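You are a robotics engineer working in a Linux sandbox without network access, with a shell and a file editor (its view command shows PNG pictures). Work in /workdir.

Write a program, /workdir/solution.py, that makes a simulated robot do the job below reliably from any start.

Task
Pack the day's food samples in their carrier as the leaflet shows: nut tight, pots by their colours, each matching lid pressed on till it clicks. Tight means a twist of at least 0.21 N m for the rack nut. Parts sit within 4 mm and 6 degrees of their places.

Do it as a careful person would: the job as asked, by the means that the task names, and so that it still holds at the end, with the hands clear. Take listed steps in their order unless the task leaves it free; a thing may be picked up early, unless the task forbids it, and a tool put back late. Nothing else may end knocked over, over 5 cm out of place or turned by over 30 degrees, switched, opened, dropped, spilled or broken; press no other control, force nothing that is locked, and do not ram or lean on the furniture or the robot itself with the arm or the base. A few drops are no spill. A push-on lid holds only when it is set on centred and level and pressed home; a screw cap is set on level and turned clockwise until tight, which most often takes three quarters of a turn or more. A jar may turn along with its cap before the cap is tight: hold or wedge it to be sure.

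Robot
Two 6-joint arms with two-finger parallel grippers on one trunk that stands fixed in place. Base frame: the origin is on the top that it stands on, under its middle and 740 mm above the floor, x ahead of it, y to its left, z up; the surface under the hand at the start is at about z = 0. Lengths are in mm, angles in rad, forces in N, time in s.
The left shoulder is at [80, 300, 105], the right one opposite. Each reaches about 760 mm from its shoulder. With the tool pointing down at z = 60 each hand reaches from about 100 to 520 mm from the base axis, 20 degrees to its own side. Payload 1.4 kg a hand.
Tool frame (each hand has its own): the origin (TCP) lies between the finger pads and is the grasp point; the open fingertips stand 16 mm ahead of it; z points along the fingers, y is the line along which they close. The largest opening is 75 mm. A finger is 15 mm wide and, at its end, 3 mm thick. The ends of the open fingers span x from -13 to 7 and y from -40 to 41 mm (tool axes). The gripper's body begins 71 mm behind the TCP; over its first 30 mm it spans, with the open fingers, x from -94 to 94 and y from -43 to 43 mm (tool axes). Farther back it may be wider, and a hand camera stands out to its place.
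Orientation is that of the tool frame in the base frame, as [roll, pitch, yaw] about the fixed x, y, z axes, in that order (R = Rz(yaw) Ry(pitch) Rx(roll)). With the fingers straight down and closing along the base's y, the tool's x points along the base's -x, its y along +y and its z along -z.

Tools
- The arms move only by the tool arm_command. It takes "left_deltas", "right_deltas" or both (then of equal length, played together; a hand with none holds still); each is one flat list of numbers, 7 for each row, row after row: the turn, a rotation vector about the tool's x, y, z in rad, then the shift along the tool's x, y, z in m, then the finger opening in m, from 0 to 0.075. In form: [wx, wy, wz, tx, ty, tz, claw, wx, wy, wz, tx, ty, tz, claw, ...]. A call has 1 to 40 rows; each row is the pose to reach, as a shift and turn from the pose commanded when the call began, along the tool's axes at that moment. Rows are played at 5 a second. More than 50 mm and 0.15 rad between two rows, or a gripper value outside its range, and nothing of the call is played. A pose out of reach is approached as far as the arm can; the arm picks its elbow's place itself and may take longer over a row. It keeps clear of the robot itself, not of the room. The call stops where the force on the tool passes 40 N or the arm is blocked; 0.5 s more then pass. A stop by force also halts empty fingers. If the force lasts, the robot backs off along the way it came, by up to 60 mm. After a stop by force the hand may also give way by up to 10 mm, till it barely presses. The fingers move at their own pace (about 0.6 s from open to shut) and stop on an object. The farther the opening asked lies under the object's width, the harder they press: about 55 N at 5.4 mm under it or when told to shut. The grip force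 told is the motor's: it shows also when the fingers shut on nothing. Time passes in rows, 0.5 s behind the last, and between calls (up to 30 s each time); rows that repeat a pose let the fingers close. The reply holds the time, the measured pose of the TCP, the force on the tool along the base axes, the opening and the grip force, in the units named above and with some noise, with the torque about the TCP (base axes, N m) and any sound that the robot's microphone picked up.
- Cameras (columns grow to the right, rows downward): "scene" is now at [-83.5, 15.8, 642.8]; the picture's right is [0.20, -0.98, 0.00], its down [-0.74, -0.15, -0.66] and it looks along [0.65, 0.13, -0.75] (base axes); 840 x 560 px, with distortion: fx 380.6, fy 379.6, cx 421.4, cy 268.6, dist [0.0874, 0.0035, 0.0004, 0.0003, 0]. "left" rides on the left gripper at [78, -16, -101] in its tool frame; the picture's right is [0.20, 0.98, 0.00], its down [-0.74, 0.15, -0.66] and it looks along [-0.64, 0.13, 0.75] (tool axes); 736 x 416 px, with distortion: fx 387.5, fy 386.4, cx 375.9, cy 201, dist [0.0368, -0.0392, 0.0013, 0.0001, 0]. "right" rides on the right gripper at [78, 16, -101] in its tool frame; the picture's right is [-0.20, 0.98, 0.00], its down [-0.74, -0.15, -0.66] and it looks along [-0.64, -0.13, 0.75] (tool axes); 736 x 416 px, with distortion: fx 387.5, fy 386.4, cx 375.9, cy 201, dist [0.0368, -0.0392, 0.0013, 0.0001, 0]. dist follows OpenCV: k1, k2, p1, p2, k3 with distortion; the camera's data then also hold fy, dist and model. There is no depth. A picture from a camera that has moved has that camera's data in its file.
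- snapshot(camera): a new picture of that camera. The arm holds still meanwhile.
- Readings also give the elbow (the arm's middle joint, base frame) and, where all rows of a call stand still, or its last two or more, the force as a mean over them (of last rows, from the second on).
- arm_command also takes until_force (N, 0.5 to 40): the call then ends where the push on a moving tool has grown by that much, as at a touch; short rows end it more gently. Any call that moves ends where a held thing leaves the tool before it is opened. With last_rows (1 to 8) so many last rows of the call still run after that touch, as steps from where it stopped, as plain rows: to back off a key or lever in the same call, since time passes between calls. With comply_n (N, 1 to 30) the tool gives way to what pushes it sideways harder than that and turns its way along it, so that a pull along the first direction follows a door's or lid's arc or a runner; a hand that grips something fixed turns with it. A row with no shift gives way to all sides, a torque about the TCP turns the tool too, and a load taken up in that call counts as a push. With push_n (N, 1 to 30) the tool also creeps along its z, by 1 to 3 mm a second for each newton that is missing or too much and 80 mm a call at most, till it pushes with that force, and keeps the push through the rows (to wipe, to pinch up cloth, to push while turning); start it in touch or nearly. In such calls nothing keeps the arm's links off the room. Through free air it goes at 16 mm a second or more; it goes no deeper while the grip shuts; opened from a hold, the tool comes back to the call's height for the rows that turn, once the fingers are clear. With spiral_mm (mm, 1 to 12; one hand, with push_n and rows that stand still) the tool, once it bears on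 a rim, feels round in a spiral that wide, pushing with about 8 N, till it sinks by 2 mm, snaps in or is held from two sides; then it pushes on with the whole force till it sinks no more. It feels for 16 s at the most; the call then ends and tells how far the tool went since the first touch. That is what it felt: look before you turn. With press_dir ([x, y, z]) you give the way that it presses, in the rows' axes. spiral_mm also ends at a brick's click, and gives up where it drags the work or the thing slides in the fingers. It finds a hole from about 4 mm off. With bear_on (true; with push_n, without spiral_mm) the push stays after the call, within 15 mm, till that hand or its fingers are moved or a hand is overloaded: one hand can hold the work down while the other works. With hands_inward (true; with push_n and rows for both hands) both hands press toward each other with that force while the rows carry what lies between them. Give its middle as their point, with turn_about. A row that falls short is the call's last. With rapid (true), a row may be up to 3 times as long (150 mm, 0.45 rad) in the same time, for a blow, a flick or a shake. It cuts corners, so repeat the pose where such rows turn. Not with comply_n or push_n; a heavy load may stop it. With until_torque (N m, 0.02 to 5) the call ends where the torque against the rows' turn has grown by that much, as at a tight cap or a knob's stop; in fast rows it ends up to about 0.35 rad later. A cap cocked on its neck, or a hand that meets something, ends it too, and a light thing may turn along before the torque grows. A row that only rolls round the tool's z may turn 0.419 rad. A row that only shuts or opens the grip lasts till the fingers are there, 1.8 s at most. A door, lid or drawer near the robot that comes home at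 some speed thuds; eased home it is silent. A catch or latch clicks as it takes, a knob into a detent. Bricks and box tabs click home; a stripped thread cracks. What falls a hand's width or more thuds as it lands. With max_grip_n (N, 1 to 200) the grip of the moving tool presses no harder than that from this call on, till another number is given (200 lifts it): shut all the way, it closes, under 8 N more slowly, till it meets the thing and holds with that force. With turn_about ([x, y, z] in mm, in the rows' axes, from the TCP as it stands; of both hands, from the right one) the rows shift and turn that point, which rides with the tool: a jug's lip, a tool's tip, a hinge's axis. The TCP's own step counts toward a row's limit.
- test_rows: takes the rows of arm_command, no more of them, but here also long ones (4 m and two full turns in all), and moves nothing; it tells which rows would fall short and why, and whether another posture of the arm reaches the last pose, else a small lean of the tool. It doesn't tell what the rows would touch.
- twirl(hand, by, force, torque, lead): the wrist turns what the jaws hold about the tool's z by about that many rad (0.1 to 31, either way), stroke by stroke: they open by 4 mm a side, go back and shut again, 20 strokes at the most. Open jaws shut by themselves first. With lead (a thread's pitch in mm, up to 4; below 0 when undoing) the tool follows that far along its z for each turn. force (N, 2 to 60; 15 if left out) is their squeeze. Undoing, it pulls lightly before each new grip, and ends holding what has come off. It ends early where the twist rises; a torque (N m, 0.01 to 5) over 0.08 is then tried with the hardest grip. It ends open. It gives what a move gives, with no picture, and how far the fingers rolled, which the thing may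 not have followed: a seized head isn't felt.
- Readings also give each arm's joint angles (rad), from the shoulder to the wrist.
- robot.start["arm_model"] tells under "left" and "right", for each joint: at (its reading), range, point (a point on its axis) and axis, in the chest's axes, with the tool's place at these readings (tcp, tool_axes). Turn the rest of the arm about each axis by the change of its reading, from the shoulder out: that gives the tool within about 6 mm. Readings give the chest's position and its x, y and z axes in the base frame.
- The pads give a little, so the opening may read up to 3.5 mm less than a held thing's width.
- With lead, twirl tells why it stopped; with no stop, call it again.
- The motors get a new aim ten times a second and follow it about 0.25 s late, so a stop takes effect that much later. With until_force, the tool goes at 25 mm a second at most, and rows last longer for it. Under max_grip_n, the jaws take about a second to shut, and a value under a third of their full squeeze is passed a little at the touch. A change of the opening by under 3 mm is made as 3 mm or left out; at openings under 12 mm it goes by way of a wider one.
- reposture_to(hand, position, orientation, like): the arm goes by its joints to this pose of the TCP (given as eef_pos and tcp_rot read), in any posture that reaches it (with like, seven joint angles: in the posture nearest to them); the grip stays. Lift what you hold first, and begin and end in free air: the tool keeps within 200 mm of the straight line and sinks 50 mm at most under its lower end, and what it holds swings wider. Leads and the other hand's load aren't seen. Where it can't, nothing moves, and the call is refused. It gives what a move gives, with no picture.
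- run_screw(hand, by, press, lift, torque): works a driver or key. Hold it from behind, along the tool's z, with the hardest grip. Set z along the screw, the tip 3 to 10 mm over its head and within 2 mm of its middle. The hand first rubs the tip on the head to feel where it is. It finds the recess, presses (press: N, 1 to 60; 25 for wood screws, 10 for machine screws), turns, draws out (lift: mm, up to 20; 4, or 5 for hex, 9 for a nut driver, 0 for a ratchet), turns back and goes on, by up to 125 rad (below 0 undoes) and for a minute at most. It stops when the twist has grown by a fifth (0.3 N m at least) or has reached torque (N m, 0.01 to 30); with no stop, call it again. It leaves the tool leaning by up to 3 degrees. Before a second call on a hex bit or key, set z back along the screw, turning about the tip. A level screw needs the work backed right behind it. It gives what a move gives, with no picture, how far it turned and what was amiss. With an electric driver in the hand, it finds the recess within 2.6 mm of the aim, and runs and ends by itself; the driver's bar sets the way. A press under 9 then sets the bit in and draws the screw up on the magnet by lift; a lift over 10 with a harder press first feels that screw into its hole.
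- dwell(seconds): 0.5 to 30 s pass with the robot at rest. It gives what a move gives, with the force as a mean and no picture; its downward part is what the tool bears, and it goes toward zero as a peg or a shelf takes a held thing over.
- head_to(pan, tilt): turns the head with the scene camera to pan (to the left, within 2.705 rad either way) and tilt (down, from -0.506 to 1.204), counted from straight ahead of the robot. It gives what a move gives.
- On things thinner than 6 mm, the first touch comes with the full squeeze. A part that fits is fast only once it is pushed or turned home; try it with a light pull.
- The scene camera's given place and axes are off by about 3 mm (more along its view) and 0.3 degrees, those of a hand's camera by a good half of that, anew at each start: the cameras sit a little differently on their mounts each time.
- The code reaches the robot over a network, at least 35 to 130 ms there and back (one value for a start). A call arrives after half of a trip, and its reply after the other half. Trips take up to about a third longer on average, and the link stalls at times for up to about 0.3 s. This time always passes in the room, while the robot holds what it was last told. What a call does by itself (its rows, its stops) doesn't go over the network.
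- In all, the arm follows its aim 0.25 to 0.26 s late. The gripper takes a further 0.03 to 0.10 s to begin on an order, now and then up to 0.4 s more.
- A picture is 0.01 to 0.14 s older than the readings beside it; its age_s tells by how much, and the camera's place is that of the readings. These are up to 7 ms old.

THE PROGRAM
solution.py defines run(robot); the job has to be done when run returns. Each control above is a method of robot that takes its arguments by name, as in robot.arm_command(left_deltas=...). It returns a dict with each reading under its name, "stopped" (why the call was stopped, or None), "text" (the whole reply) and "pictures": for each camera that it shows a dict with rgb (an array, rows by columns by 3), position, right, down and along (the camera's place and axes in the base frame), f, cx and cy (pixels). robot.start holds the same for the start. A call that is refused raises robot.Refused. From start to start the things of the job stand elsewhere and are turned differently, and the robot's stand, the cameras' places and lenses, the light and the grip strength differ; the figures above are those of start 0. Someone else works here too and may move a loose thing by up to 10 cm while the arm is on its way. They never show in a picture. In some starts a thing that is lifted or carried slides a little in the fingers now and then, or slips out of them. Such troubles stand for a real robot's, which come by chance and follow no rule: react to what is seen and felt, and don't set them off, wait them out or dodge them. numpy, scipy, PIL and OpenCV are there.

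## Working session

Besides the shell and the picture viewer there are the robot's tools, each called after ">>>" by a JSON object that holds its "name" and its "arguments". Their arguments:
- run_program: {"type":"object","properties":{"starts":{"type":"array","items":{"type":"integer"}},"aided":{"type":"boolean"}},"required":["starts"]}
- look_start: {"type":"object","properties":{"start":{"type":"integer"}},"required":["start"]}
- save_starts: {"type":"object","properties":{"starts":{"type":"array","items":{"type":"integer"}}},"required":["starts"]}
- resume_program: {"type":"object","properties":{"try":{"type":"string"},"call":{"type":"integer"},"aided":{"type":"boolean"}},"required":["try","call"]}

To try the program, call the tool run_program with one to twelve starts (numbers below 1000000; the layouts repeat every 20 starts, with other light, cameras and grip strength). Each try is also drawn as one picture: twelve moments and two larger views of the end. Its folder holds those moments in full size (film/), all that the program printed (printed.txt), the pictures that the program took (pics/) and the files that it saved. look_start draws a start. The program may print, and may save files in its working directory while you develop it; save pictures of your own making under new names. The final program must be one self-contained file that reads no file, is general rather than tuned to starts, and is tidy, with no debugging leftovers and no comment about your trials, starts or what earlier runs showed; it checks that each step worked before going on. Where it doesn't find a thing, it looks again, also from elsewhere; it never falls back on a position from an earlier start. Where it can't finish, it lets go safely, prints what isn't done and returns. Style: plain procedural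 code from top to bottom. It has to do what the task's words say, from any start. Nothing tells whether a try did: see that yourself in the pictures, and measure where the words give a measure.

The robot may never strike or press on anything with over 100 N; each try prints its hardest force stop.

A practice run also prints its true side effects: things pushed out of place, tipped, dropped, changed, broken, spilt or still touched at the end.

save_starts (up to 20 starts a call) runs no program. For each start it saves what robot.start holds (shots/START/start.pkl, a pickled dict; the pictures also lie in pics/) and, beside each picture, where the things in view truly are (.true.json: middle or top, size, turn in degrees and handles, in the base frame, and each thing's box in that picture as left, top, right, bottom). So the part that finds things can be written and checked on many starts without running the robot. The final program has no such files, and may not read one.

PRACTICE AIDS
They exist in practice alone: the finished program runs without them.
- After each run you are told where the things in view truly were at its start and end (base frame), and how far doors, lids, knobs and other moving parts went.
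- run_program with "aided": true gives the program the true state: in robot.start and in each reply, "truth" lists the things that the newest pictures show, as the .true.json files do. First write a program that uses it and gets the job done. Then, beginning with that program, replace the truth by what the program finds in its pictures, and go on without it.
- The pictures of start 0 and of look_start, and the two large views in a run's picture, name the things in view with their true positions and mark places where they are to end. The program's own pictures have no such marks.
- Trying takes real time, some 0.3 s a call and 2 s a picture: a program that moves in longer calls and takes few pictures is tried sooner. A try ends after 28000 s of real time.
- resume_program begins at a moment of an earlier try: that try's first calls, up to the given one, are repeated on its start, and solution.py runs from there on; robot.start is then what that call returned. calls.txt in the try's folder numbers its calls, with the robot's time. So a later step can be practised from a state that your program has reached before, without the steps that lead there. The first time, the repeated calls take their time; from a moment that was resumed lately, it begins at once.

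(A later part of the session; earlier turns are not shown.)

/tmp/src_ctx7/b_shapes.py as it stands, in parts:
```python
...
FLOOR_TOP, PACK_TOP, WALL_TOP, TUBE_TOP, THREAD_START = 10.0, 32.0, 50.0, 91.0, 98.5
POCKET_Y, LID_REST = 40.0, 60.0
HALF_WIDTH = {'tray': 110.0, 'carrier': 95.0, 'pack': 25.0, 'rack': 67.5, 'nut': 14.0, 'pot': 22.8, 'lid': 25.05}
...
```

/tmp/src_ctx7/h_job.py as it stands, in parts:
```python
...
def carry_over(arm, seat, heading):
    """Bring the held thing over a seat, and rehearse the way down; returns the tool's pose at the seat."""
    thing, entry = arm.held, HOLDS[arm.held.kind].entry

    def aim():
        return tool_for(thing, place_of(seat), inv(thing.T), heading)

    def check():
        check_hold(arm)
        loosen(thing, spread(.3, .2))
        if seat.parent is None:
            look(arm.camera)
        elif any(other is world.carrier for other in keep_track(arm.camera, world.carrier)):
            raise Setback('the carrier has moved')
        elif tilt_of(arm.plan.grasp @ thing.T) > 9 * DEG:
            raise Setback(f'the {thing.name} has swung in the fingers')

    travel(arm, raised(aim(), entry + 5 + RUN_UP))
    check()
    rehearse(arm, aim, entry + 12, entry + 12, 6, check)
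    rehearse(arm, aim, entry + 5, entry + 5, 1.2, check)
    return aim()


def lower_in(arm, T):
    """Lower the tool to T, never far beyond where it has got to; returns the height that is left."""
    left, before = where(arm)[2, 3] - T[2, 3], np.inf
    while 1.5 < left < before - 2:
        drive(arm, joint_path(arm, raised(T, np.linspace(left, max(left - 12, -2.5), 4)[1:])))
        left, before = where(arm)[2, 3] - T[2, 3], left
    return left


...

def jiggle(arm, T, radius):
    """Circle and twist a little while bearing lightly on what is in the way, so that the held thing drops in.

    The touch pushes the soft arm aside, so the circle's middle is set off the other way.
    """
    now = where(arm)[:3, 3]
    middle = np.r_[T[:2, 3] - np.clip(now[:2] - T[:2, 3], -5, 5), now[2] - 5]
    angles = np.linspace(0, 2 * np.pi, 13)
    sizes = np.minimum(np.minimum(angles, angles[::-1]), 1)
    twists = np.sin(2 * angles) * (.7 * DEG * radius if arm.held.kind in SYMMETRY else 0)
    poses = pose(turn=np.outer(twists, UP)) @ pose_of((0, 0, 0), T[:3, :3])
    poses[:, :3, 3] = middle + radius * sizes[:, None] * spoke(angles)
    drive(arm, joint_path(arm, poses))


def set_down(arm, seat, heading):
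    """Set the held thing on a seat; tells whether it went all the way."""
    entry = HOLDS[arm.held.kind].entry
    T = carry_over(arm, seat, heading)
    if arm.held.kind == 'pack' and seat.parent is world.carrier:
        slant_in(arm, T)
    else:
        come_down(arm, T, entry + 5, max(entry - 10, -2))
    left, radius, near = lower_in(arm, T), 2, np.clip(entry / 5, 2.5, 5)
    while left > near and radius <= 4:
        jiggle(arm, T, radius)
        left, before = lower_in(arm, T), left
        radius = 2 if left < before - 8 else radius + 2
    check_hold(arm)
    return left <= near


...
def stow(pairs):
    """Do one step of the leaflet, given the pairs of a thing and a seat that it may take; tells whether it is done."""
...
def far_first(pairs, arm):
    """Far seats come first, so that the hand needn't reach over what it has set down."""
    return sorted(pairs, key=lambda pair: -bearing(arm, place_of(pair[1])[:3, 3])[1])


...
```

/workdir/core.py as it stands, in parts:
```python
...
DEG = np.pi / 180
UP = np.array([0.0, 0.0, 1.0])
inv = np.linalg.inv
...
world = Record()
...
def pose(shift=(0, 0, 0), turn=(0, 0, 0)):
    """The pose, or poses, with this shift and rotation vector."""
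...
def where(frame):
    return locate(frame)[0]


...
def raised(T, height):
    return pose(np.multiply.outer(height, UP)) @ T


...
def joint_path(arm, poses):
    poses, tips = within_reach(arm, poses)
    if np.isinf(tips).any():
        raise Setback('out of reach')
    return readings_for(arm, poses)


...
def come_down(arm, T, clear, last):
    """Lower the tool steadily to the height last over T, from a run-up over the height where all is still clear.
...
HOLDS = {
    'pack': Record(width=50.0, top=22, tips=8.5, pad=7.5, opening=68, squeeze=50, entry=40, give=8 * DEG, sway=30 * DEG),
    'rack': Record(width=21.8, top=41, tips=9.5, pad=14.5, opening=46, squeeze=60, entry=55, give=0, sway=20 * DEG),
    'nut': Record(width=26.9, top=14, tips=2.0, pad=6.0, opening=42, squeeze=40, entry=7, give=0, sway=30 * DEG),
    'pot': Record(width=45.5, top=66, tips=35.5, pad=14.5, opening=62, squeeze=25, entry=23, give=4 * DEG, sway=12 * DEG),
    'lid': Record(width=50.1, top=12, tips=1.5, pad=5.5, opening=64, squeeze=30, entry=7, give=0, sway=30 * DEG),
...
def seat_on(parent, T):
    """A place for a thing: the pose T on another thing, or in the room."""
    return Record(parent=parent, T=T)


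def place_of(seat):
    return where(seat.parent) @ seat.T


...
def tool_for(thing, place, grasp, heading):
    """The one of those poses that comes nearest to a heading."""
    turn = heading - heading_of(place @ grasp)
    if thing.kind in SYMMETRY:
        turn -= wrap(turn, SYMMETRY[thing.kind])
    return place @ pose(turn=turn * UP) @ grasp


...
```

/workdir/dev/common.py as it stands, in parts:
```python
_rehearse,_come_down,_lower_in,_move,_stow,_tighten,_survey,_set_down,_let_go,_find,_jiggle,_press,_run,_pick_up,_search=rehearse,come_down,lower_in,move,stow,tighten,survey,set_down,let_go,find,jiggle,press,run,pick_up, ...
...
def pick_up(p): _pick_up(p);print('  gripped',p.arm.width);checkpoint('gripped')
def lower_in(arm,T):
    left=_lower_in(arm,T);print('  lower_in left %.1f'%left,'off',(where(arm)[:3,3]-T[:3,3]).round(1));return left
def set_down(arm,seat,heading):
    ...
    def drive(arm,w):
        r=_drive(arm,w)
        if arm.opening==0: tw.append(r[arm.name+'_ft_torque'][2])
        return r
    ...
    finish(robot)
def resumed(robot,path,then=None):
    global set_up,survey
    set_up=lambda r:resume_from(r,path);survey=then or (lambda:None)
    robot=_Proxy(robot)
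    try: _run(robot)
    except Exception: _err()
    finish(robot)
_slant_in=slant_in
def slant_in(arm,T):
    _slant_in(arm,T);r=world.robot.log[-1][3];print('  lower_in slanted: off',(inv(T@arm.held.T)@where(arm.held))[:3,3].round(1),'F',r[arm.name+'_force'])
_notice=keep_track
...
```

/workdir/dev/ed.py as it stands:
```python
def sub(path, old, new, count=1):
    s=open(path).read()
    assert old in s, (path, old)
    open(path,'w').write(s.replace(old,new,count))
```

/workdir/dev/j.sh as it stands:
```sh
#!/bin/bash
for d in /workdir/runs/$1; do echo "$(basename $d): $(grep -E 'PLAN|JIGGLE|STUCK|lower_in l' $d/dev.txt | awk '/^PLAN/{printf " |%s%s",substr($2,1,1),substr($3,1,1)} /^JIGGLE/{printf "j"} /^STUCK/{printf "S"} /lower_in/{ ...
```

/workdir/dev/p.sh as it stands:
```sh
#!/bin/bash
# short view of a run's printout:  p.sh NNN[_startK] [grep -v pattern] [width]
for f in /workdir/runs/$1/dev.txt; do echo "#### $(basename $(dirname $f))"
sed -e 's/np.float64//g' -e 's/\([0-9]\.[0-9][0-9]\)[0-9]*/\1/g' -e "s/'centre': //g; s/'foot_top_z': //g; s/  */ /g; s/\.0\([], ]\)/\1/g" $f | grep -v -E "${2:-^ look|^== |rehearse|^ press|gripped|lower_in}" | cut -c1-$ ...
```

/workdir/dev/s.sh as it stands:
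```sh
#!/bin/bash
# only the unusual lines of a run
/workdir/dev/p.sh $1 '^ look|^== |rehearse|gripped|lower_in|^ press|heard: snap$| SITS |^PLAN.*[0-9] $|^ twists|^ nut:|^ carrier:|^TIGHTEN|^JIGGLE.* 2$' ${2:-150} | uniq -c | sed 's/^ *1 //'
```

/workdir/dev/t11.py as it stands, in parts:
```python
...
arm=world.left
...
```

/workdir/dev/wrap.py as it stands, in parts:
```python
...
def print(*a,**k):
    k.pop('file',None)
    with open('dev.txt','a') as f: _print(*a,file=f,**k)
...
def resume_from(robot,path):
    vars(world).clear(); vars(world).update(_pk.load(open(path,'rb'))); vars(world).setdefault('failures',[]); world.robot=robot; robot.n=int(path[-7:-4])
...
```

View /workdir/v/m.png

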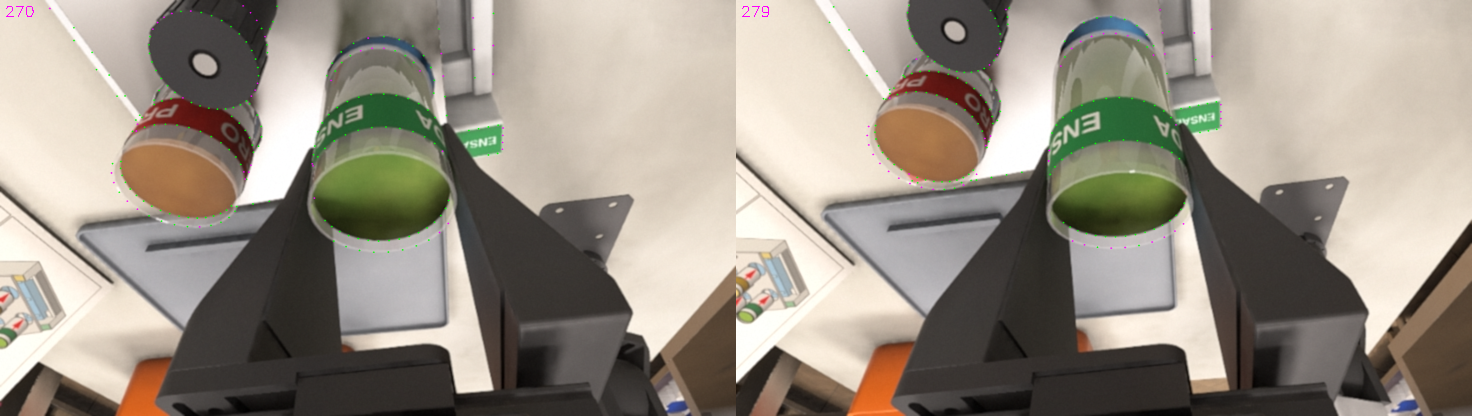

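```bash
cd /workdir && cat > /tmp/e2.py <<'E'
import sys; sys.path.insert(0,'/workdir/dev')
from ed import sub
f='/workdir/src/h_job.py'
s=open(f).read()
a=s.index('def lower_in(arm, T):');b=s.index('def jiggle(')
s=s[:a]+'''def slant_in(arm, seat, heading):
    """Slip a pack between the carrier's high walls: the near end first, and up to its wall to make room for the far end."""
    pack, place = arm.held, place_of(seat)
    far = np.sign(place[:3, 0] @ (place - arm.foot)[:3, 3])

    def slanted(x, z, degrees):
        end = seat.T @ pose((far * (x - PACK_END), 0, z), (0, -far * degrees * DEG, 0))
        return seat_on(seat.parent, end @ pose((far * PACK_END, 0, 0)))

    come_down(arm, carry_over(arm, slanted(4, 0, 7), heading), HOLDS['pack'].entry + 5, 30)
    stages = ((1, 29.5, 7), (-3, 29, 7), (-3, 29, 7), (-3, 28.5, 5), (-3, 28, 2.5), (-3, 27, 0), (0, 24, 0))
    drive(arm, joint_path(arm, np.array([tool_for(pack, place_of(slanted(*stage)), inv(pack.T), heading) for stage in stages])))
    return stages[-1][1]


def lower_in(arm, T, asked):
    """Lower the tool on to T for as long as it gets to the heights asked of it; returns the height that is left."""
    left = where(arm)[2, 3] - T[2, 3]
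    while 1.5 < left < asked + 4:
        asked = max(left - 12, -2.5)
        drive(arm, joint_path(arm, raised(T, np.linspace(left, asked, 4)[1:])))
        left = where(arm)[2, 3] - T[2, 3]
    return left


'''+s[b:]
open(f,'w').write(s)
sub(f,'''    entry = HOLDS[arm.held.kind].entry
    T = carry_over(arm, seat, heading)
    if arm.held.kind == 'pack' and seat.parent is world.carrier:
        slant_in(arm, T)
    else:
        come_down(arm, T, entry + 5, max(entry - 10, -2))
    left, radius, near = lower_in(arm, T), 2, np.clip(entry / 5, 2.5, 5)
    while left > near and radius <= 4:
        jiggle(arm, T, radius)
        left, before = lower_in(arm, T), left
''','''    thing, entry = arm.held, HOLDS[arm.held.kind].entry
    if thing.kind == 'pack' and seat.parent is world.carrier:
        asked = slant_in(arm, seat, heading)
    else:
        asked = max(entry - 10, -2)
        come_down(arm, carry_over(arm, seat, heading), entry + 5, asked)
    T = tool_for(thing, place_of(seat), inv(thing.T), heading)
    left, radius, near = lower_in(arm, T, asked), 2, np.clip(entry / 5, 2.5, 5)
    while left > near and radius <= 4:
        jiggle(arm, T, radius)
        left, before = lower_in(arm, T, left), left
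''')
sub('/workdir/src/b_shapes.py','POCKET_Y, LID_REST = 40.0, 60.0','POCKET_Y, PACK_END, LID_REST = 40.0, 76.0, 60.0')
f='/workdir/dev/common.py'
sub(f,'''def lower_in(arm,T):
    left=_lower_in(arm,T)''','''def lower_in(arm,T,asked):
    left=_lower_in(arm,T,asked)''')
sub(f,'''def slant_in(arm,T):
    _slant_in(arm,T);r=world.robot.log[-1][3];print('  lower_in slanted: off',(inv(T@arm.held.T)@where(arm.held))[:3,3].round(1),'F',r[arm.name+'_force'])''',
'''def slant_in(arm,seat,heading):
    a=_slant_in(arm,seat,heading);r=world.robot.log[-1][3];P=place_of(seat);far=np.sign(P[:3,0]@(P-arm.foot)[:3,3]);print('  lower_in slanted: off',((inv(P)@where(arm.held))[:3,3]*(far,far,1)).round(1),'F',r[arm.name+'_force']);return a''')
sub(f,'''def resumed(robot,path,then=None):
    global set_up,survey
    set_up=lambda r:resume_from(r,path);survey=then or (lambda:None)''','''def resumed(robot,path,then=None):
    global set_up,survey
    set_up=lambda r:resume_from(r,path);survey=then or (lambda:None)''')
E
python3 /tmp/e2.py && cat > dev/x13.py <<'E'

def pack_carrier():
    carrier = world.carrier
    pockets = [seat_on(carrier, pose((0, y, FLOOR_TOP))) for y in (-POCKET_Y, POCKET_Y)]
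    packs = far_first([(pack, pocket) for pocket in pockets for pack in world.packs], world.left)
    rack = [(world.rack, seat_on(carrier, pose(WALL_TOP * UP)))]
    return [] if stow(packs) and stow(rack) else ['packs or rack']
E
dev/mk.sh dev/x13.py && timeout 550 python3 dev/t7.py 2 9 14 15 | grep -v strokes | cut -c1-110
```

```text
2
   cold pack 2  left  lean  5 shift 29 z25 pick r268 h  78 put r408 h  33 cost 2.9 tip 4 top 145  1.7s
   cold pack 1  left  lean  5 shift 35 z25 pick r191 h -87 put r376 h  22 cost 1.7 tip 0 top 140  1.2s
   rack         left  lean 10 shift  0 z27 pick r373 h  26 put r362 h -30 cost 2.1 tip 0 top 145  0.9s
   nut          left  lean  5 shift -1 z19 pick r404 h 106 put r361 h   0 cost 1.2 tip 0 top 138  0.5s
   blue pot     left  lean 15 shift -1 z53 pick r461 h   5 put r385 h  22 cost 1.3 tip 0 top 171  0.6s
   red pot      right lean 25 shift -1 z53 pick r328 h  -3 put r514 h  27 cost 3.0 tip 0 top 136  0.5s
   yellow pot   right lean 25 shift -1 z53 pick r209 h -14 put r499 h  41 cost 2.9 tip 0 top 133  0.6s
   green pot    right lean 15 shift -1 z53 pick r361 h   0 put r444 h   2 cost 0.9 tip 0 top 121  0.4s
   blue lid     left  lean 30 shift -5 z18 pick r541 h  49 put r381 h -24 cost 5.0 tip 0 top 126  0.7s
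   red lid      left  lean  5 shift -1 z18 pick r457 h  -4 put r301 h  -2 cost 1.9 tip 2 top 137  0.7s
   yellow lid   right lean 20 shift -4 z19 pick r279 h   1 put r496 h -19 cost 3.8 tip 0 top 127  0.7s
   green lid    right lean -10 shift  2 z19 pick r396 h  75 put r444 h-118 cost 3.1 tip 4 top 126  0.5s
9
   cold pack 2  left  lean  5 shift 29 z25 pick r220 h -72 put r413 h -35 cost 2.9 tip 4 top 145  2.2s
   cold pack 1  left  lean  5 shift 29 z25 pick r153 h -64 put r373 h -25 cost 1.5 tip 0 top 140  1.4s
   rack         left  lean 10 shift -0 z27 pick r322 h -23 put r366 h  28 cost 2.1 tip 0 top 145  1.0s
   nut          left  lean 20 shift -4 z19 pick r458 h -21 put r363 h  -2 cost 2.1 tip 0 top 138  0.6s
   red pot      right lean 10 shift -0 z53 pick r280 h   0 put r434 h  -5 cost 0.6 tip 6 top 172  0.4s
   green pot    right lean  5 shift -0 z52 pick r291 h  -1 put r388 h  31 cost 0.5 tip 0 top 120  0.4s
   blue pot     right lean  0 shift -0 z52 pick r170 h   2 put r368 h  94 cost 0.5 tip 0 top 129  0.4s
   yellow pot   right lean  0 shift -0 z52 pick r150 h -15 put r312 h  -6 cost 0.4 tip 0 top 120  0.4s
   red lid      right lean 15 shift -3 z19 pick r244 h   1 put r431 h  -5 cost 2.1 tip 0 top 137  0.6s
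   green lid    right lean 10 shift -2 z19 pick r350 h -90 put r386 h   1 cost 2.8 tip 0 top 137  0.5s
   blue lid     right lean 20 shift -4 z19 pick r376 h  -9 put r364 h -11 cost 2.5 tip 0 top 127  0.6s
   yellow lid   right lean  0 shift -0 z18 pick r218 h   6 put r312 h  -6 cost 1.5 tip 0 top 126  0.5s
14
   cold pack 2  left  lean  5 shift 29 z25 pick r223 h -75 put r422 h -48 cost 4.0 tip 6 top 146  3.1s
   cold pack 1  left  lean  5 shift 35 z25 pick r157 h -65 put r371 h -39 cost 1.6 tip 0 top 140  1.6s
   rack         left  lean 10 shift -0 z27 pick r326 h -25 put r373 h  12 cost 2.0 tip 0 top 145  1.0s
   nut          right lean 10 shift -2 z19 pick r214 h  -3 put r398 h   0 cost 1.1 tip 0 top 138  0.5s
   red pot      right lean 15 shift -1 z53 pick r274 h  -3 put r459 h   2 cost 1.1 tip 4 top 172  0.4s
   green pot    right lean 10 shift -0 z53 pick r290 h  -4 put r423 h  23 cost 0.7 tip 0 top 136  0.4s
   blue pot     right lean  0 shift -0 z52 pick r173 h  -3 put r384 h-111 cost 0.6 tip 0 top 129  0.4s
   yellow pot   right lean  5 shift -0 z52 pick r145 h -21 put r339 h  -1 cost 0.4 tip 0 top 130  0.4s
   red lid      right lean 15 shift -3 z19 pick r246 h  -3 put r457 h  17 cost 2.6 tip 0 top 137  0.7s
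   green lid    right lean 10 shift -2 z19 pick r355 h  -8 put r421 h   8 cost 2.0 tip 0 top 137  0.4s
   blue lid     right lean 40 shift -7 z18 pick r391 h   7 put r378 h   9 cost 6.5 tip 0 top 125  0.6s
   yellow lid   right lean  5 shift -1 z18 pick r214 h   2 put r339 h  14 cost 1.6 tip 0 top 126  0.5s
15
   cold pack 2  left  lean 15 shift 40 z26 pick r254 h -72 put r483 h  43 cost 4.7 tip 6 top 149  3.3s
   cold pack 1  left  lean  5 shift 29 z25 pick r183 h -68 put r423 h  37 cost 1.6 tip 6 top 145  1.5s
   rack         left  lean 15 shift  0 z27 pick r353 h  21 put r426 h -32 cost 2.4 tip 0 top 145  1.1s
   nut          right lean 15 shift -3 z19 pick r230 h  41 put r450 h   2 cost 1.6 tip 0 top 138  0.6s
   green pot    right lean 25 shift -1 z53 pick r327 h   4 put r513 h   2 cost 2.6 tip 0 top 130  0.5s
   red pot      right lean 20 shift -1 z53 pick r322 h   3 put r463 h -35 cost 1.6 tip 0 top 121  0.4s
   yellow pot   right lean -10 shift  0 z53 pick r192 h   5 put r450 h 114 cost 1.4 tip 0 top 130  0.5s
   blue pot     right lean  5 shift -0 z52 pick r202 h  -4 put r391 h   2 cost 0.4 tip 0 top 120  0.3s
   green lid    right lean 30 shift -5 z18 pick r390 h -58 put r508 h   2 cost 4.8 tip 0 top 137  0.5s
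   red lid      right lean 20 shift -4 z19 pick r274 h  -7 put r459 h  -5 cost 2.8 tip 0 top 127  0.7s
   yellow lid   right lean 15 shift -3 z19 pick r255 h  -4 put r447 h   9 cost 2.4 tip 0 top 137  0.6s
   blue lid     right lean 10 shift -2 z19 pick r406 h  -1 put r390 h  17 cost 2.2 tip 0 top 126  0.5s
```

>>> {"name": "run_program", "arguments": {"starts": [39,6,9,14,15,16,17,18], "aided": true}}

```text
start 39: the program ran to its end; ended at 537 s after 169 calls; force stops 0; side effects: none; picture: runs/028_start39/film.png
truly, at the start (base frame, mm): sample carrier middle [255.0, -27.0, 53.0], turned -160.0 degrees; cold pack middle [153.0, 244.0, 15.0], turned -90.0 degrees; cold pack middle [225.0, 220.0, 15.0], turned -90.0 degrees; pot rack middle [335.0, 220.0, 33.0], turned -90.0 degrees; lentil sample pot middle [290.0, -350.0, 37.0], turned -90.0 degrees; omelette sample pot middle [160.0, -270.0, 37.0], turned -90.0 degrees; salad sample pot middle [290.0, -270.0, 37.0], turned -90.0 degrees; rack nut middle [160.0, -205.0, 11.0], turned -90.0 degrees; red pot lid middle [225.0, -230.0, 10.0], turned -90.0 degrees; blue pot lid middle [360.0, -220.0, 10.0], turned -90.0 degrees; green pot lid middle [360.0, -350.0, 10.0], turned -90.0 degrees; yellow pot lid middle [225.0, -315.0, 10.0], turned -90.0 degrees; sample pot tray middle [265.0, -280.0, 5.0], turned -90.0 degrees; teal t-shirt middle [357.0, 459.0, 48.0], its own corners (two of the hem, then the upper outer ends) [[366.0, 365.0, 8.0], [339.0, 469.0, 6.0], [486.0, 378.0, 16.0], [298.0, 390.0, 5.0]], the middle of its top edge [390.0, 569.0, 9.0], 12% lying open; cold pack tray middle [265.0, 220.0, 6.0], turned -90.0 degrees; laundry basket middle [380.0, 467.0, 43.0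], turned -90.0 degrees
truly, at the end (base frame, mm): sample carrier middle [255.0, -27.0, 53.0], turned -160.0 degrees; cold pack middle [240.0, 10.0, 21.0], turned -160.0 degrees; cold pack middle [269.0, -66.0, 21.0], turned -160.0 degrees; pot rack middle [254.0, -27.0, 71.0], turned -160.0 degrees; lentil sample pot middle [290.0, -350.0, 37.0], turned -90.0 degrees; omelette sample pot middle [160.0, -270.0, 37.0], turned -90.0 degrees; salad sample pot middle [290.0, -270.0, 37.0], turned -90.0 degrees; custard sample pot middle [160.0, -350.0, 37.0], turned -90.0 degrees; rack nut middle [160.0, -205.0, 11.0], turned -90.0 degrees; red pot lid middle [225.0, -230.0, 10.0], turned -90.0 degrees; blue pot lid middle [360.0, -220.0, 10.0], turned -90.0 degrees; green pot lid middle [360.0, -350.0, 10.0], turned -90.0 degrees; yellow pot lid middle [225.0, -315.0, 10.0], turned -90.0 degrees; red napkin middle [223.0, -545.0, 25.0], its own corners [[170.0, -453.0, 6.0], [170.0, -598.0, 7.0], [250.0, -637.0, 49.0], [284.0, -457.0, 6.0]], 35% lying open; cane basket middle [195.0, -528.0, 20.0], turned -90.0 degrees; teal t-shirt middle [357.0, 459.0, 48.0], its own corners (two of the hem, then the upper outer ends) [[366.0, 365.0, 8.0], [339.0, 469.0, 6.0], [486.0, 378.0, 16.0], [298.0, 390.0, 5.0]], the middle of its top edge [390.0, 569.0, 9.0], 12% lying open

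start 6: the program ran to its end; ended at 387 s after 141 calls; force stops 0; side effects: none; picture: runs/028_start6/film.png
truly, at the start (base frame, mm): sample carrier middle [298.0, 24.0, 53.0], turned 170.0 degrees; cold pack middle [203.0, 270.0, 15.0], turned -90.0 degrees; cold pack middle [275.0, 270.0, 15.0], turned -90.0 degrees; pot rack middle [385.0, 270.0, 33.0], turned -90.0 degrees; lentil sample pot middle [340.0, -290.0, 37.0], turned -87.0 degrees; omelette sample pot middle [206.0, -218.0, 37.0], turned -87.0 degrees; salad sample pot middle [336.0, -210.0, 37.0], turned -87.0 degrees; custard sample pot middle [211.0, -297.0, 37.0], turned -87.0 degrees; rack nut middle [203.0, -153.0, 11.0], turned -87.0 degrees; red pot lid middle [269.0, -174.0, 10.0], turned -87.0 degrees; blue pot lid middle [426.0, -187.0, 10.0], turned 83.0 degrees; green pot lid middle [410.0, -286.0, 10.0], turned -87.0 degrees; yellow pot lid middle [274.0, -259.0, 10.0], turned -87.0 degrees; cold pack tray middle [315.0, 270.0, 6.0], turned -90.0 degrees; sample pot tray middle [312.0, -222.0, 5.0], turned -87.0 degrees; teal t-shirt middle [407.0, 509.0, 48.0], its own corners (two of the hem, then the upper outer ends) [[416.0, 415.0, 8.0], [389.0, 519.0, 6.0], [536.0, 428.0, 16.0], [348.0, 440.0, 5.0]], the middle of its top edge [440.0, 619.0, 9.0], 12% lying open
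truly, at the end (base frame, mm): sample carrier middle [298.0, 24.0, 53.0], turned 170.0 degrees; cold pack middle [304.0, 62.0, 21.0], turned -10.0 degrees; cold pack middle [292.0, -17.0, 21.0], turned -10.0 degrees; pot rack middle [298.0, 24.0, 71.0], turned 170.0 degrees; lentil sample pot middle [340.0, -290.0, 37.0], turned -87.0 degrees; omelette sample pot middle [206.0, -218.0, 37.0], turned -87.0 degrees; salad sample pot middle [336.0, -210.0, 37.0], turned -87.0 degrees; custard sample pot middle [211.0, -297.0, 37.0], turned -87.0 degrees; rack nut middle [203.0, -153.0, 11.0], turned -87.0 degrees; red pot lid middle [269.0, -174.0, 10.0], turned -87.0 degrees; blue pot lid middle [426.0, -187.0, 10.0], turned 83.0 degrees; green pot lid middle [410.0, -286.0, 10.0], turned -87.0 degrees; yellow pot lid middle [274.0, -259.0, 10.0], turned -87.0 degrees; red napkin middle [273.0, -495.0, 25.0], its own corners [[220.0, -403.0, 6.0], [220.0, -548.0, 7.0], [300.0, -587.0, 49.0], [334.0, -407.0, 6.0]], 35% lying open; cane basket middle [245.0, -478.0, 20.0], turned -90.0 degrees; teal t-shirt middle [407.0, 509.0, 48.0], its own corners (two of the hem, then the upper outer ends) [[416.0, 415.0, 8.0], [389.0, 519.0, 6.0], [536.0, 428.0, 16.0], [348.0, 440.0, 5.0]], the middle of its top edge [440.0, 619.0, 9.0], 12% lying open

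start 9: the program ran to its end; ended at 323 s after 119 calls; force stops 0; side effects: none; picture: runs/028_start9/film.png
truly, at the start (base frame, mm): sample carrier middle [276.0, 4.0, 53.0], turned -86.0 degrees; cold pack middle [195.0, 254.0, 15.0], turned -93.0 degrees; cold pack middle [267.0, 251.0, 15.0], turned -93.0 degrees; pot rack middle [377.0, 245.0, 33.0], turned -93.0 degrees; lentil sample pot middle [340.0, -300.0, 37.0], turned -90.0 degrees; omelette sample pot middle [210.0, -220.0, 37.0], turned -90.0 degrees; salad sample pot middle [340.0, -220.0, 37.0], turned -90.0 degrees; custard sample pot middle [210.0, -300.0, 37.0], turned -90.0 degrees; rack nut middle [207.0, -137.0, 11.0], turned -32.0 degrees; red pot lid middle [275.0, -180.0, 10.0], turned -90.0 degrees; blue pot lid middle [424.0, -193.0, 10.0], turned 22.0 degrees; green pot lid middle [410.0, -300.0, 10.0], turned -90.0 degrees; yellow pot lid middle [275.0, -265.0, 10.0], turned -90.0 degrees; cold pack tray middle [307.0, 249.0, 6.0], turned -93.0 degrees; sample pot tray middle [315.0, -230.0, 5.0], turned -90.0 degrees; teal t-shirt middle [407.0, 509.0, 48.0], its own corners (two of the hem, then the upper outer ends) [[416.0, 415.0, 8.0], [389.0, 519.0, 6.0], [536.0, 428.0, 16.0], [348.0, 440.0, 5.0]], the middle of its top edge [440.0, 619.0, 9.0], 12% lying open
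truly, at the end (base frame, mm): sample carrier middle [276.0, 4.0, 53.0], turned -86.0 degrees; cold pack middle [237.0, 0.0, 21.0], turned -86.0 degrees; cold pack middle [317.0, 6.0, 21.0], turned -85.0 degrees; pot rack middle [276.0, 4.0, 71.0], turned -86.0 degrees; lentil sample pot middle [340.0, -300.0, 37.0], turned -90.0 degrees; omelette sample pot middle [210.0, -220.0, 37.0], turned -90.0 degrees; salad sample pot middle [340.0, -220.0, 37.0], turned -90.0 degrees; custard sample pot middle [210.0, -300.0, 37.0], turned -90.0 degrees; rack nut middle [207.0, -137.0, 11.0], turned -32.0 degrees; red pot lid middle [275.0, -180.0, 10.0], turned -90.0 degrees; blue pot lid middle [424.0, -193.0, 10.0], turned 22.0 degrees; green pot lid middle [410.0, -300.0, 10.0], turned -90.0 degrees; yellow pot lid middle [275.0, -265.0, 10.0], turned -90.0 degrees; red napkin middle [273.0, -495.0, 25.0], its own corners [[220.0, -403.0, 6.0], [220.0, -548.0, 7.0], [300.0, -587.0, 49.0], [334.0, -407.0, 6.0]], 35% lying open; cane basket middle [245.0, -478.0, 20.0], turned -90.0 degrees; teal t-shirt middle [407.0, 509.0, 48.0], its own corners (two of the hem, then the upper outer ends) [[416.0, 415.0, 8.0], [389.0, 519.0, 6.0], [536.0, 428.0, 16.0], [348.0, 440.0, 5.0]], the middle of its top edge [440.0, 619.0, 9.0], 12% lying open

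start 14: the program ran to its end; ended at 314 s after 114 calls; force stops 0; side effects: none; picture: runs/028_start14/film.png
truly, at the start (base frame, mm): sample carrier middle [303.0, 17.0, 53.0], turned -97.0 degrees; cold pack middle [203.0, 270.0, 15.0], turned -90.0 degrees; cold pack middle [275.0, 270.0, 15.0], turned -90.0 degrees; pot rack middle [385.0, 270.0, 33.0], turned -90.0 degrees; lentil sample pot middle [334.0, -306.0, 37.0], turned -94.0 degrees; omelette sample pot middle [211.0, -216.0, 37.0], turned -94.0 degrees; salad sample pot middle [341.0, -226.0, 37.0], turned -94.0 degrees; custard sample pot middle [205.0, -295.0, 37.0], turned -94.0 degrees; rack nut middle [216.0, -151.0, 11.0], turned -94.0 degrees; red pot lid middle [279.0, -181.0, 10.0], turned -94.0 degrees; blue pot lid middle [436.0, -169.0, 10.0], turned -34.0 degrees; green pot lid middle [415.0, -267.0, 10.0], turned 177.0 degrees; yellow pot lid middle [272.0, -266.0, 10.0], turned -94.0 degrees; cold pack tray middle [315.0, 270.0, 6.0], turned -90.0 degrees; sample pot tray middle [315.0, -234.0, 5.0], turned -94.0 degrees; teal t-shirt middle [407.0, 509.0, 48.0], its own corners (two of the hem, then the upper outer ends) [[416.0, 415.0, 8.0], [389.0, 519.0, 6.0], [536.0, 428.0, 16.0], [348.0, 440.0, 5.0]], the middle of its top edge [440.0, 619.0, 9.0], 12% lying open
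truly, at the end (base frame, mm): sample carrier middle [303.0, 17.0, 53.0], turned -97.0 degrees; cold pack middle [343.0, 11.0, 21.0], turned -97.0 degrees; cold pack middle [264.0, 20.0, 21.0], turned -97.0 degrees; pot rack middle [303.0, 16.0, 71.0], turned -97.0 degrees; lentil sample pot middle [334.0, -306.0, 37.0], turned -94.0 degrees; omelette sample pot middle [211.0, -216.0, 37.0], turned -94.0 degrees; salad sample pot middle [341.0, -226.0, 37.0], turned -94.0 degrees; custard sample pot middle [205.0, -295.0, 37.0], turned -94.0 degrees; rack nut middle [216.0, -151.0, 11.0], turned -94.0 degrees; red pot lid middle [279.0, -181.0, 10.0], turned -94.0 degrees; blue pot lid middle [436.0, -169.0, 10.0], turned -34.0 degrees; green pot lid middle [415.0, -267.0, 10.0], turned 177.0 degrees; yellow pot lid middle [272.0, -266.0, 10.0], turned -94.0 degrees; red napkin middle [273.0, -495.0, 25.0], its own corners [[220.0, -403.0, 6.0], [220.0, -548.0, 7.0], [300.0, -587.0, 49.0], [334.0, -407.0, 6.0]], 35% lying open; cane basket middle [245.0, -478.0, 20.0], turned -90.0 degrees; teal t-shirt middle [407.0, 509.0, 48.0], its own corners (two of the hem, then the upper outer ends) [[416.0, 415.0, 8.0], [389.0, 519.0, 6.0], [536.0, 428.0, 16.0], [348.0, 440.0, 5.0]], the middle of its top edge [440.0, 619.0, 9.0], 12% lying open

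start 15: the program ran to its end; ended at 374 s after 135 calls; force stops 0; side effects: none; picture: runs/028_start15/film.png
truly, at the start (base frame, mm): sample carrier middle [381.0, 19.0, 53.0], turned -178.0 degrees; cold pack middle [231.0, 268.0, 15.0], turned -88.0 degrees; cold pack middle [303.0, 270.0, 15.0], turned -88.0 degrees; pot rack middle [413.0, 275.0, 33.0], turned -88.0 degrees; lentil sample pot middle [382.0, -288.0, 37.0], turned -85.0 degrees; omelette sample pot middle [245.0, -219.0, 37.0], turned -85.0 degrees; salad sample pot middle [375.0, -208.0, 37.0], turned -85.0 degrees; custard sample pot middle [252.0, -299.0, 37.0], turned -85.0 degrees; rack nut middle [240.0, -154.0, 11.0], turned -85.0 degrees; red pot lid middle [307.0, -174.0, 10.0], turned -85.0 degrees; blue pot lid middle [440.0, -152.0, 10.0], turned -85.0 degrees; green pot lid middle [452.0, -281.0, 10.0], turned -85.0 degrees; yellow pot lid middle [314.0, -258.0, 10.0], turned -85.0 degrees; cold pack tray middle [343.0, 272.0, 6.0], turned -88.0 degrees; sample pot tray middle [351.0, -220.0, 5.0], turned -85.0 degrees; teal t-shirt middle [457.0, 509.0, 48.0], its own corners (two of the hem, then the upper outer ends) [[466.0, 415.0, 8.0], [439.0, 519.0, 6.0], [586.0, 428.0, 16.0], [398.0, 440.0, 5.0]], the middle of its top edge [490.0, 619.0, 9.0], 12% lying open
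truly, at the end (base frame, mm): sample carrier middle [381.0, 19.0, 53.0], turned -178.0 degrees; cold pack middle [384.0, -21.0, 21.0], turned 2.0 degrees; cold pack middle [379.0, 58.0, 21.0], turned 2.0 degrees; pot rack middle [381.0, 19.0, 71.0], turned -178.0 degrees; lentil sample pot middle [382.0, -288.0, 37.0], turned -85.0 degrees; omelette sample pot middle [245.0, -219.0, 37.0], turned -85.0 degrees; salad sample pot middle [375.0, -208.0, 37.0], turned -85.0 degrees; custard sample pot middle [252.0, -299.0, 37.0], turned -85.0 degrees; rack nut middle [240.0, -154.0, 11.0], turned -85.0 degrees; red pot lid middle [307.0, -174.0, 10.0], turned -85.0 degrees; blue pot lid middle [440.0, -152.0, 10.0], turned -85.0 degrees; green pot lid middle [452.0, -281.0, 10.0], turned -85.0 degrees; yellow pot lid middle [314.0, -258.0, 10.0], turned -85.0 degrees; red napkin middle [323.0, -495.0, 25.0], its own corners [[270.0, -403.0, 6.0], [270.0, -548.0, 7.0], [350.0, -587.0, 49.0], [384.0, -407.0, 6.0]], 35% lying open; cane basket middle [295.0, -478.0, 20.0], turned -90.0 degrees; teal t-shirt middle [457.0, 509.0, 48.0], its own corners (two of the hem, then the upper outer ends) [[466.0, 415.0, 8.0], [439.0, 519.0, 6.0], [586.0, 428.0, 16.0], [398.0, 440.0, 5.0]], the middle of its top edge [490.0, 619.0, 9.0], 12% lying open

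start 16: the program ran to its end; ended at 312 s after 112 calls; force stops 0; side effects: none; picture: runs/028_start16/film.png
truly, at the start (base frame, mm): sample carrier middle [233.0, 27.0, 53.0], turned -95.0 degrees; cold pack middle [203.0, 270.0, 15.0], turned -90.0 degrees; cold pack middle [275.0, 270.0, 15.0], turned -90.0 degrees; pot rack middle [385.0, 270.0, 33.0], turned -90.0 degrees; lentil sample pot middle [340.0, -300.0, 37.0], turned -90.0 degrees; omelette sample pot middle [210.0, -220.0, 37.0], turned -90.0 degrees; salad sample pot middle [340.0, -220.0, 37.0], turned -90.0 degrees; custard sample pot middle [210.0, -300.0, 37.0], turned -90.0 degrees; rack nut middle [210.0, -155.0, 11.0], turned -90.0 degrees; red pot lid middle [275.0, -180.0, 10.0], turned -90.0 degrees; blue pot lid middle [432.0, -174.0, 10.0], turned -54.0 degrees; green pot lid middle [410.0, -300.0, 10.0], turned -90.0 degrees; yellow pot lid middle [275.0, -265.0, 10.0], turned -90.0 degrees; cold pack tray middle [315.0, 270.0, 6.0], turned -90.0 degrees; sample pot tray middle [315.0, -230.0, 5.0], turned -90.0 degrees; teal t-shirt middle [407.0, 509.0, 48.0], its own corners (two of the hem, then the upper outer ends) [[416.0, 415.0, 8.0], [389.0, 519.0, 6.0], [536.0, 428.0, 16.0], [348.0, 440.0, 5.0]], the middle of its top edge [440.0, 619.0, 9.0], 12% lying open
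truly, at the end (base frame, mm): sample carrier middle [233.0, 27.0, 53.0], turned -95.0 degrees; cold pack middle [192.0, 30.0, 21.0], turned -96.0 degrees; cold pack middle [273.0, 22.0, 21.0], turned -95.0 degrees; pot rack middle [233.0, 26.0, 71.0], turned -95.0 degrees; lentil sample pot middle [340.0, -300.0, 37.0], turned -90.0 degrees; omelette sample pot middle [210.0, -220.0, 37.0], turned -90.0 degrees; salad sample pot middle [340.0, -220.0, 37.0], turned -90.0 degrees; custard sample pot middle [210.0, -300.0, 37.0], turned -90.0 degrees; rack nut middle [210.0, -155.0, 11.0], turned -90.0 degrees; red pot lid middle [275.0, -180.0, 10.0], turned -90.0 degrees; blue pot lid middle [432.0, -174.0, 10.0], turned -54.0 degrees; green pot lid middle [410.0, -300.0, 10.0], turned -90.0 degrees; yellow pot lid middle [275.0, -265.0, 10.0], turned -90.0 degrees; red napkin middle [273.0, -495.0, 25.0], its own corners [[220.0, -403.0, 6.0], [220.0, -548.0, 7.0], [300.0, -587.0, 49.0], [334.0, -407.0, 6.0]], 35% lying open; cane basket middle [245.0, -478.0, 20.0], turned -90.0 degrees; teal t-shirt middle [407.0, 509.0, 48.0], its own corners (two of the hem, then the upper outer ends) [[416.0, 415.0, 8.0], [389.0, 519.0, 6.0], [536.0, 428.0, 16.0], [348.0, 440.0, 5.0]], the middle of its top edge [440.0, 619.0, 9.0], 12% lying open

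start 17: the program ran to its end; ended at 327 s after 117 calls; force stops 0; side effects: none; picture: runs/028_start17/film.png
truly, at the start (base frame, mm): sample carrier middle [263.0, 18.0, 53.0], turned -91.0 degrees; cold pack middle [184.0, 268.0, 15.0], turned -94.0 degrees; cold pack middle [256.0, 263.0, 15.0], turned -94.0 degrees; pot rack middle [366.0, 255.0, 33.0], turned -94.0 degrees; lentil sample pot middle [334.0, -299.0, 37.0], turned -89.0 degrees; omelette sample pot middle [202.0, -222.0, 37.0], turned -89.0 degrees; salad sample pot middle [332.0, -219.0, 37.0], turned -89.0 degrees; custard sample pot middle [204.0, -302.0, 37.0], turned -89.0 degrees; rack nut middle [201.0, -157.0, 11.0], turned -89.0 degrees; red pot lid middle [266.0, -180.0, 10.0], turned -89.0 degrees; blue pot lid middle [401.0, -167.0, 10.0], turned -89.0 degrees; green pot lid middle [423.0, -243.0, 10.0], turned -73.0 degrees; yellow pot lid middle [268.0, -265.0, 10.0], turned -89.0 degrees; cold pack tray middle [296.0, 260.0, 6.0], turned -94.0 degrees; sample pot tray middle [307.0, -229.0, 5.0], turned -89.0 degrees; teal t-shirt middle [407.0, 509.0, 48.0], its own corners (two of the hem, then the upper outer ends) [[416.0, 415.0, 8.0], [389.0, 519.0, 6.0], [536.0, 428.0, 16.0], [348.0, 440.0, 5.0]], the middle of its top edge [440.0, 619.0, 9.0], 12% lying open
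truly, at the end (base frame, mm): sample carrier middle [263.0, 18.0, 53.0], turned -91.0 degrees; cold pack middle [223.0, 19.0, 21.0], turned -91.0 degrees; cold pack middle [304.0, 17.0, 21.0], turned -91.0 degrees; pot rack middle [263.0, 18.0, 71.0], turned -91.0 degrees; lentil sample pot middle [334.0, -299.0, 37.0], turned -89.0 degrees; omelette sample pot middle [202.0, -222.0, 37.0], turned -89.0 degrees; salad sample pot middle [332.0, -219.0, 37.0], turned -89.0 degrees; custard sample pot middle [204.0, -302.0, 37.0], turned -89.0 degrees; rack nut middle [201.0, -157.0, 11.0], turned -89.0 degrees; red pot lid middle [266.0, -180.0, 10.0], turned -89.0 degrees; blue pot lid middle [401.0, -167.0, 10.0], turned -89.0 degrees; green pot lid middle [423.0, -243.0, 10.0], turned -73.0 degrees; yellow pot lid middle [268.0, -265.0, 10.0], turned -89.0 degrees; red napkin middle [273.0, -495.0, 25.0], its own corners [[220.0, -403.0, 6.0], [220.0, -548.0, 7.0], [300.0, -587.0, 49.0], [334.0, -407.0, 6.0]], 35% lying open; cane basket middle [245.0, -478.0, 20.0], turned -90.0 degrees; teal t-shirt middle [407.0, 509.0, 48.0], its own corners (two of the hem, then the upper outer ends) [[416.0, 415.0, 8.0], [389.0, 519.0, 6.0], [536.0, 428.0, 16.0], [348.0, 440.0, 5.0]], the middle of its top edge [440.0, 619.0, 9.0], 12% lying open

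start 18: the program ran to its end; ended at 318 s after 113 calls; force stops 0; side effects: none; picture: runs/028_start18/film.png
truly, at the start (base frame, mm): sample carrier middle [269.0, 25.0, 53.0], turned -83.0 degrees; cold pack middle [203.0, 270.0, 15.0], turned -90.0 degrees; cold pack middle [275.0, 270.0, 15.0], turned -90.0 degrees; pot rack middle [385.0, 270.0, 33.0], turned -90.0 degrees; lentil sample pot middle [340.0, -300.0, 37.0], turned -90.0 degrees; omelette sample pot middle [210.0, -220.0, 37.0], turned -90.0 degrees; salad sample pot middle [340.0, -220.0, 37.0], turned -90.0 degrees; custard sample pot middle [210.0, -300.0, 37.0], turned -90.0 degrees; rack nut middle [198.0, -143.0, 11.0], turned -162.0 degrees; red pot lid middle [275.0, -180.0, 10.0], turned -90.0 degrees; blue pot lid middle [410.0, -170.0, 10.0], turned -90.0 degrees; green pot lid middle [424.0, -293.0, 10.0], turned 135.0 degrees; yellow pot lid middle [275.0, -265.0, 10.0], turned -90.0 degrees; cold pack tray middle [315.0, 270.0, 6.0], turned -90.0 degrees; sample pot tray middle [315.0, -230.0, 5.0], turned -90.0 degrees; teal t-shirt middle [407.0, 509.0, 48.0], its own corners (two of the hem, then the upper outer ends) [[416.0, 415.0, 8.0], [389.0, 519.0, 6.0], [536.0, 428.0, 16.0], [348.0, 440.0, 5.0]], the middle of its top edge [440.0, 619.0, 9.0], 12% lying open
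truly, at the end (base frame, mm): sample carrier middle [269.0, 25.0, 53.0], turned -83.0 degrees; cold pack middle [230.0, 18.0, 21.0], turned -83.0 degrees; cold pack middle [310.0, 29.0, 21.0], turned -82.0 degrees; pot rack middle [269.0, 26.0, 71.0], turned -82.0 degrees; lentil sample pot middle [340.0, -300.0, 37.0], turned -90.0 degrees; omelette sample pot middle [210.0, -220.0, 37.0], turned -90.0 degrees; salad sample pot middle [340.0, -220.0, 37.0], turned -90.0 degrees; custard sample pot middle [210.0, -300.0, 37.0], turned -90.0 degrees; rack nut middle [198.0, -143.0, 11.0], turned -162.0 degrees; red pot lid middle [275.0, -180.0, 10.0], turned -90.0 degrees; blue pot lid middle [410.0, -170.0, 10.0], turned -90.0 degrees; green pot lid middle [424.0, -293.0, 10.0], turned 135.0 degrees; yellow pot lid middle [275.0, -265.0, 10.0], turned -90.0 degrees; red napkin middle [273.0, -495.0, 25.0], its own corners [[220.0, -403.0, 6.0], [220.0, -548.0, 7.0], [300.0, -587.0, 49.0], [334.0, -407.0, 6.0]], 35% lying open; cane basket middle [245.0, -478.0, 20.0], turned -90.0 degrees; teal t-shirt middle [407.0, 509.0, 48.0], its own corners (two of the hem, then the upper outer ends) [[416.0, 415.0, 8.0], [389.0, 519.0, 6.0], [536.0, 428.0, 16.0], [348.0, 440.0, 5.0]], the middle of its top edge [440.0, 619.0, 9.0], 12% lying open
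```

```bash
cd /workdir && dev/s.sh '028*'; dev/j.sh '028*'; grep -h slanted runs/028*/dev.txt | cut -c21-50 | paste - - - -
```

```text
#### 028_start14
The carrier is packed.
END calls 114 t 314 cpu 66
#### 028_start15
JIGGLE rack 4
STUCK rack
 rack: true [383, 19] z[102, 149] yaw -179 tilt 2 est [382.2 22.7 104.8] yaw 1.7
The carrier is packed.
END calls 135 t 373.5 cpu 68
#### 028_start16
The carrier is packed.
END calls 112 t 312.1 cpu 63
#### 028_start17
SURVEY pot tray False [0. 0. 0.] None
The carrier is packed.
END calls 117 t 326.9 cpu 66
#### 028_start18
The carrier is packed.
END calls 113 t 317.9 cpu 64
#### 028_start39
 [51 arm_command t=175] stopped in row 20 (left hand): the held thing left the tool; the commanded pose is now the measured one | stopped in row 20 (l
stopped in row 20 (left hand): the held thing left the tool; the commanded pose is now the measured one
the cold pack 1 slipped out
FIND cold pack 1
 cold pack 1: true [265, 126] z[17, 49] yaw -129 tilt 5 est [280.8 131.8 4.7] yaw 52.0
PLAN cold pack 2 left open 68 lean 0 shift -18 z25 pick r120 h 127 put r179 h -71 cost 7.3 tip 0 top 92 RELAY
 [60 arm_command t=233] None | left hand out of reach, approached as far as the arm can: row 1 (row 1: the arm would meet the robot's body; short by 9
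the arm fell short
PLAN cold pack 2 left open 68 lean -25 shift 22 z26 pick r122 h -52 put r196 h -59 cost 8.3 tip 0 top 75 RELAY
NOTICED ['cold pack 1']
the cold pack 1 has moved
PLAN cold pack 2 left open 68 lean -25 shift -32 z26 pick r129 h 132 put r175 h -75 cost 9 tip 6 top 92 RELAY
 [93 arm_command t=357] None | left hand out of reach, approached as far as the arm can: row 30 (row 30: the arm would meet the robot's body; short by
the arm fell short
PLAN cold pack 2 left open 68 lean -20 shift 39 z26 pick r134 h -46 put r205 h -55 cost 9.5 tip 0 top 75 RELAY
The carrier is packed.
END calls 169 t 536.7 cpu 218
#### 028_start6
 [77 arm_command t=226] stopped in row 6 (left hand): the held thing left the tool; the commanded pose is now the measured one | stopped in row 6 (lef
stopped in row 6 (left hand): the held thing left the tool; the commanded pose is now the measured one
the cold pack 2 slipped out
FIND cold pack 2
 cold pack 2: true [211, 264] z[4, 26] yaw -88 tilt 0 est [207.8 265.7 3.7] yaw 91.9
The carrier is packed.
END calls 141 t 386.7 cpu 77
#### 028_start9
NOTICED ['yellow lid']
The carrier is packed.
END calls 119 t 323.3 cpu 66
028_start14:  |cp |cp |rl
028_start15:  |cp(31)j |cp |rl(54)j(55)j(54)S
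028_start16:  |cp |cp |rl(36)j
028_start17:  |cp |cp |rl
028_start18:  |cp |cp |rl
028_start39:  |cp |cp |cp |cp(28)j |cp |cp |cp |rl
028_start6:  |cp(10)j |cp |cp |rl
028_start9:  |cp |cp |rl
off [ 1.9  0.9 21.7] F [-1.1, 	off [ 0.7  1.4 21.6] F [-2.0, 	off [ 0.2 -1.1 30.8] F [-1.7, 	off [ 1.1 -2.1 21.5] F [-1.4, 
off [ 0.2 -0.4 22.6] F [-2.3, 	off [ 0.5 -0.7 22.4] F [0.4, 3	off [ 2.2  2.8 22.1] F [0.0, 0	off [ 1.1  0.1 22.2] F [-3.2, 
off [ 2.2  0.8 22.5] F [-1.6, 	off [ 1.3 -0.2 22.7] F [-0.7, 	off [ 0.3 -2.8 27.9] F [1.1, -	off [-1.1 -0.3 23.5] F [0.4, 0
off [ 1.8 -3.1 23.4] F [-0.3, 	off [ 1.5 -1.2 23.2] F [-2.3, 	off [ 0.5 -0.3 22.5] F [-2.6, 	off [ 2.2  1.  23.4] F [1.2, -
```

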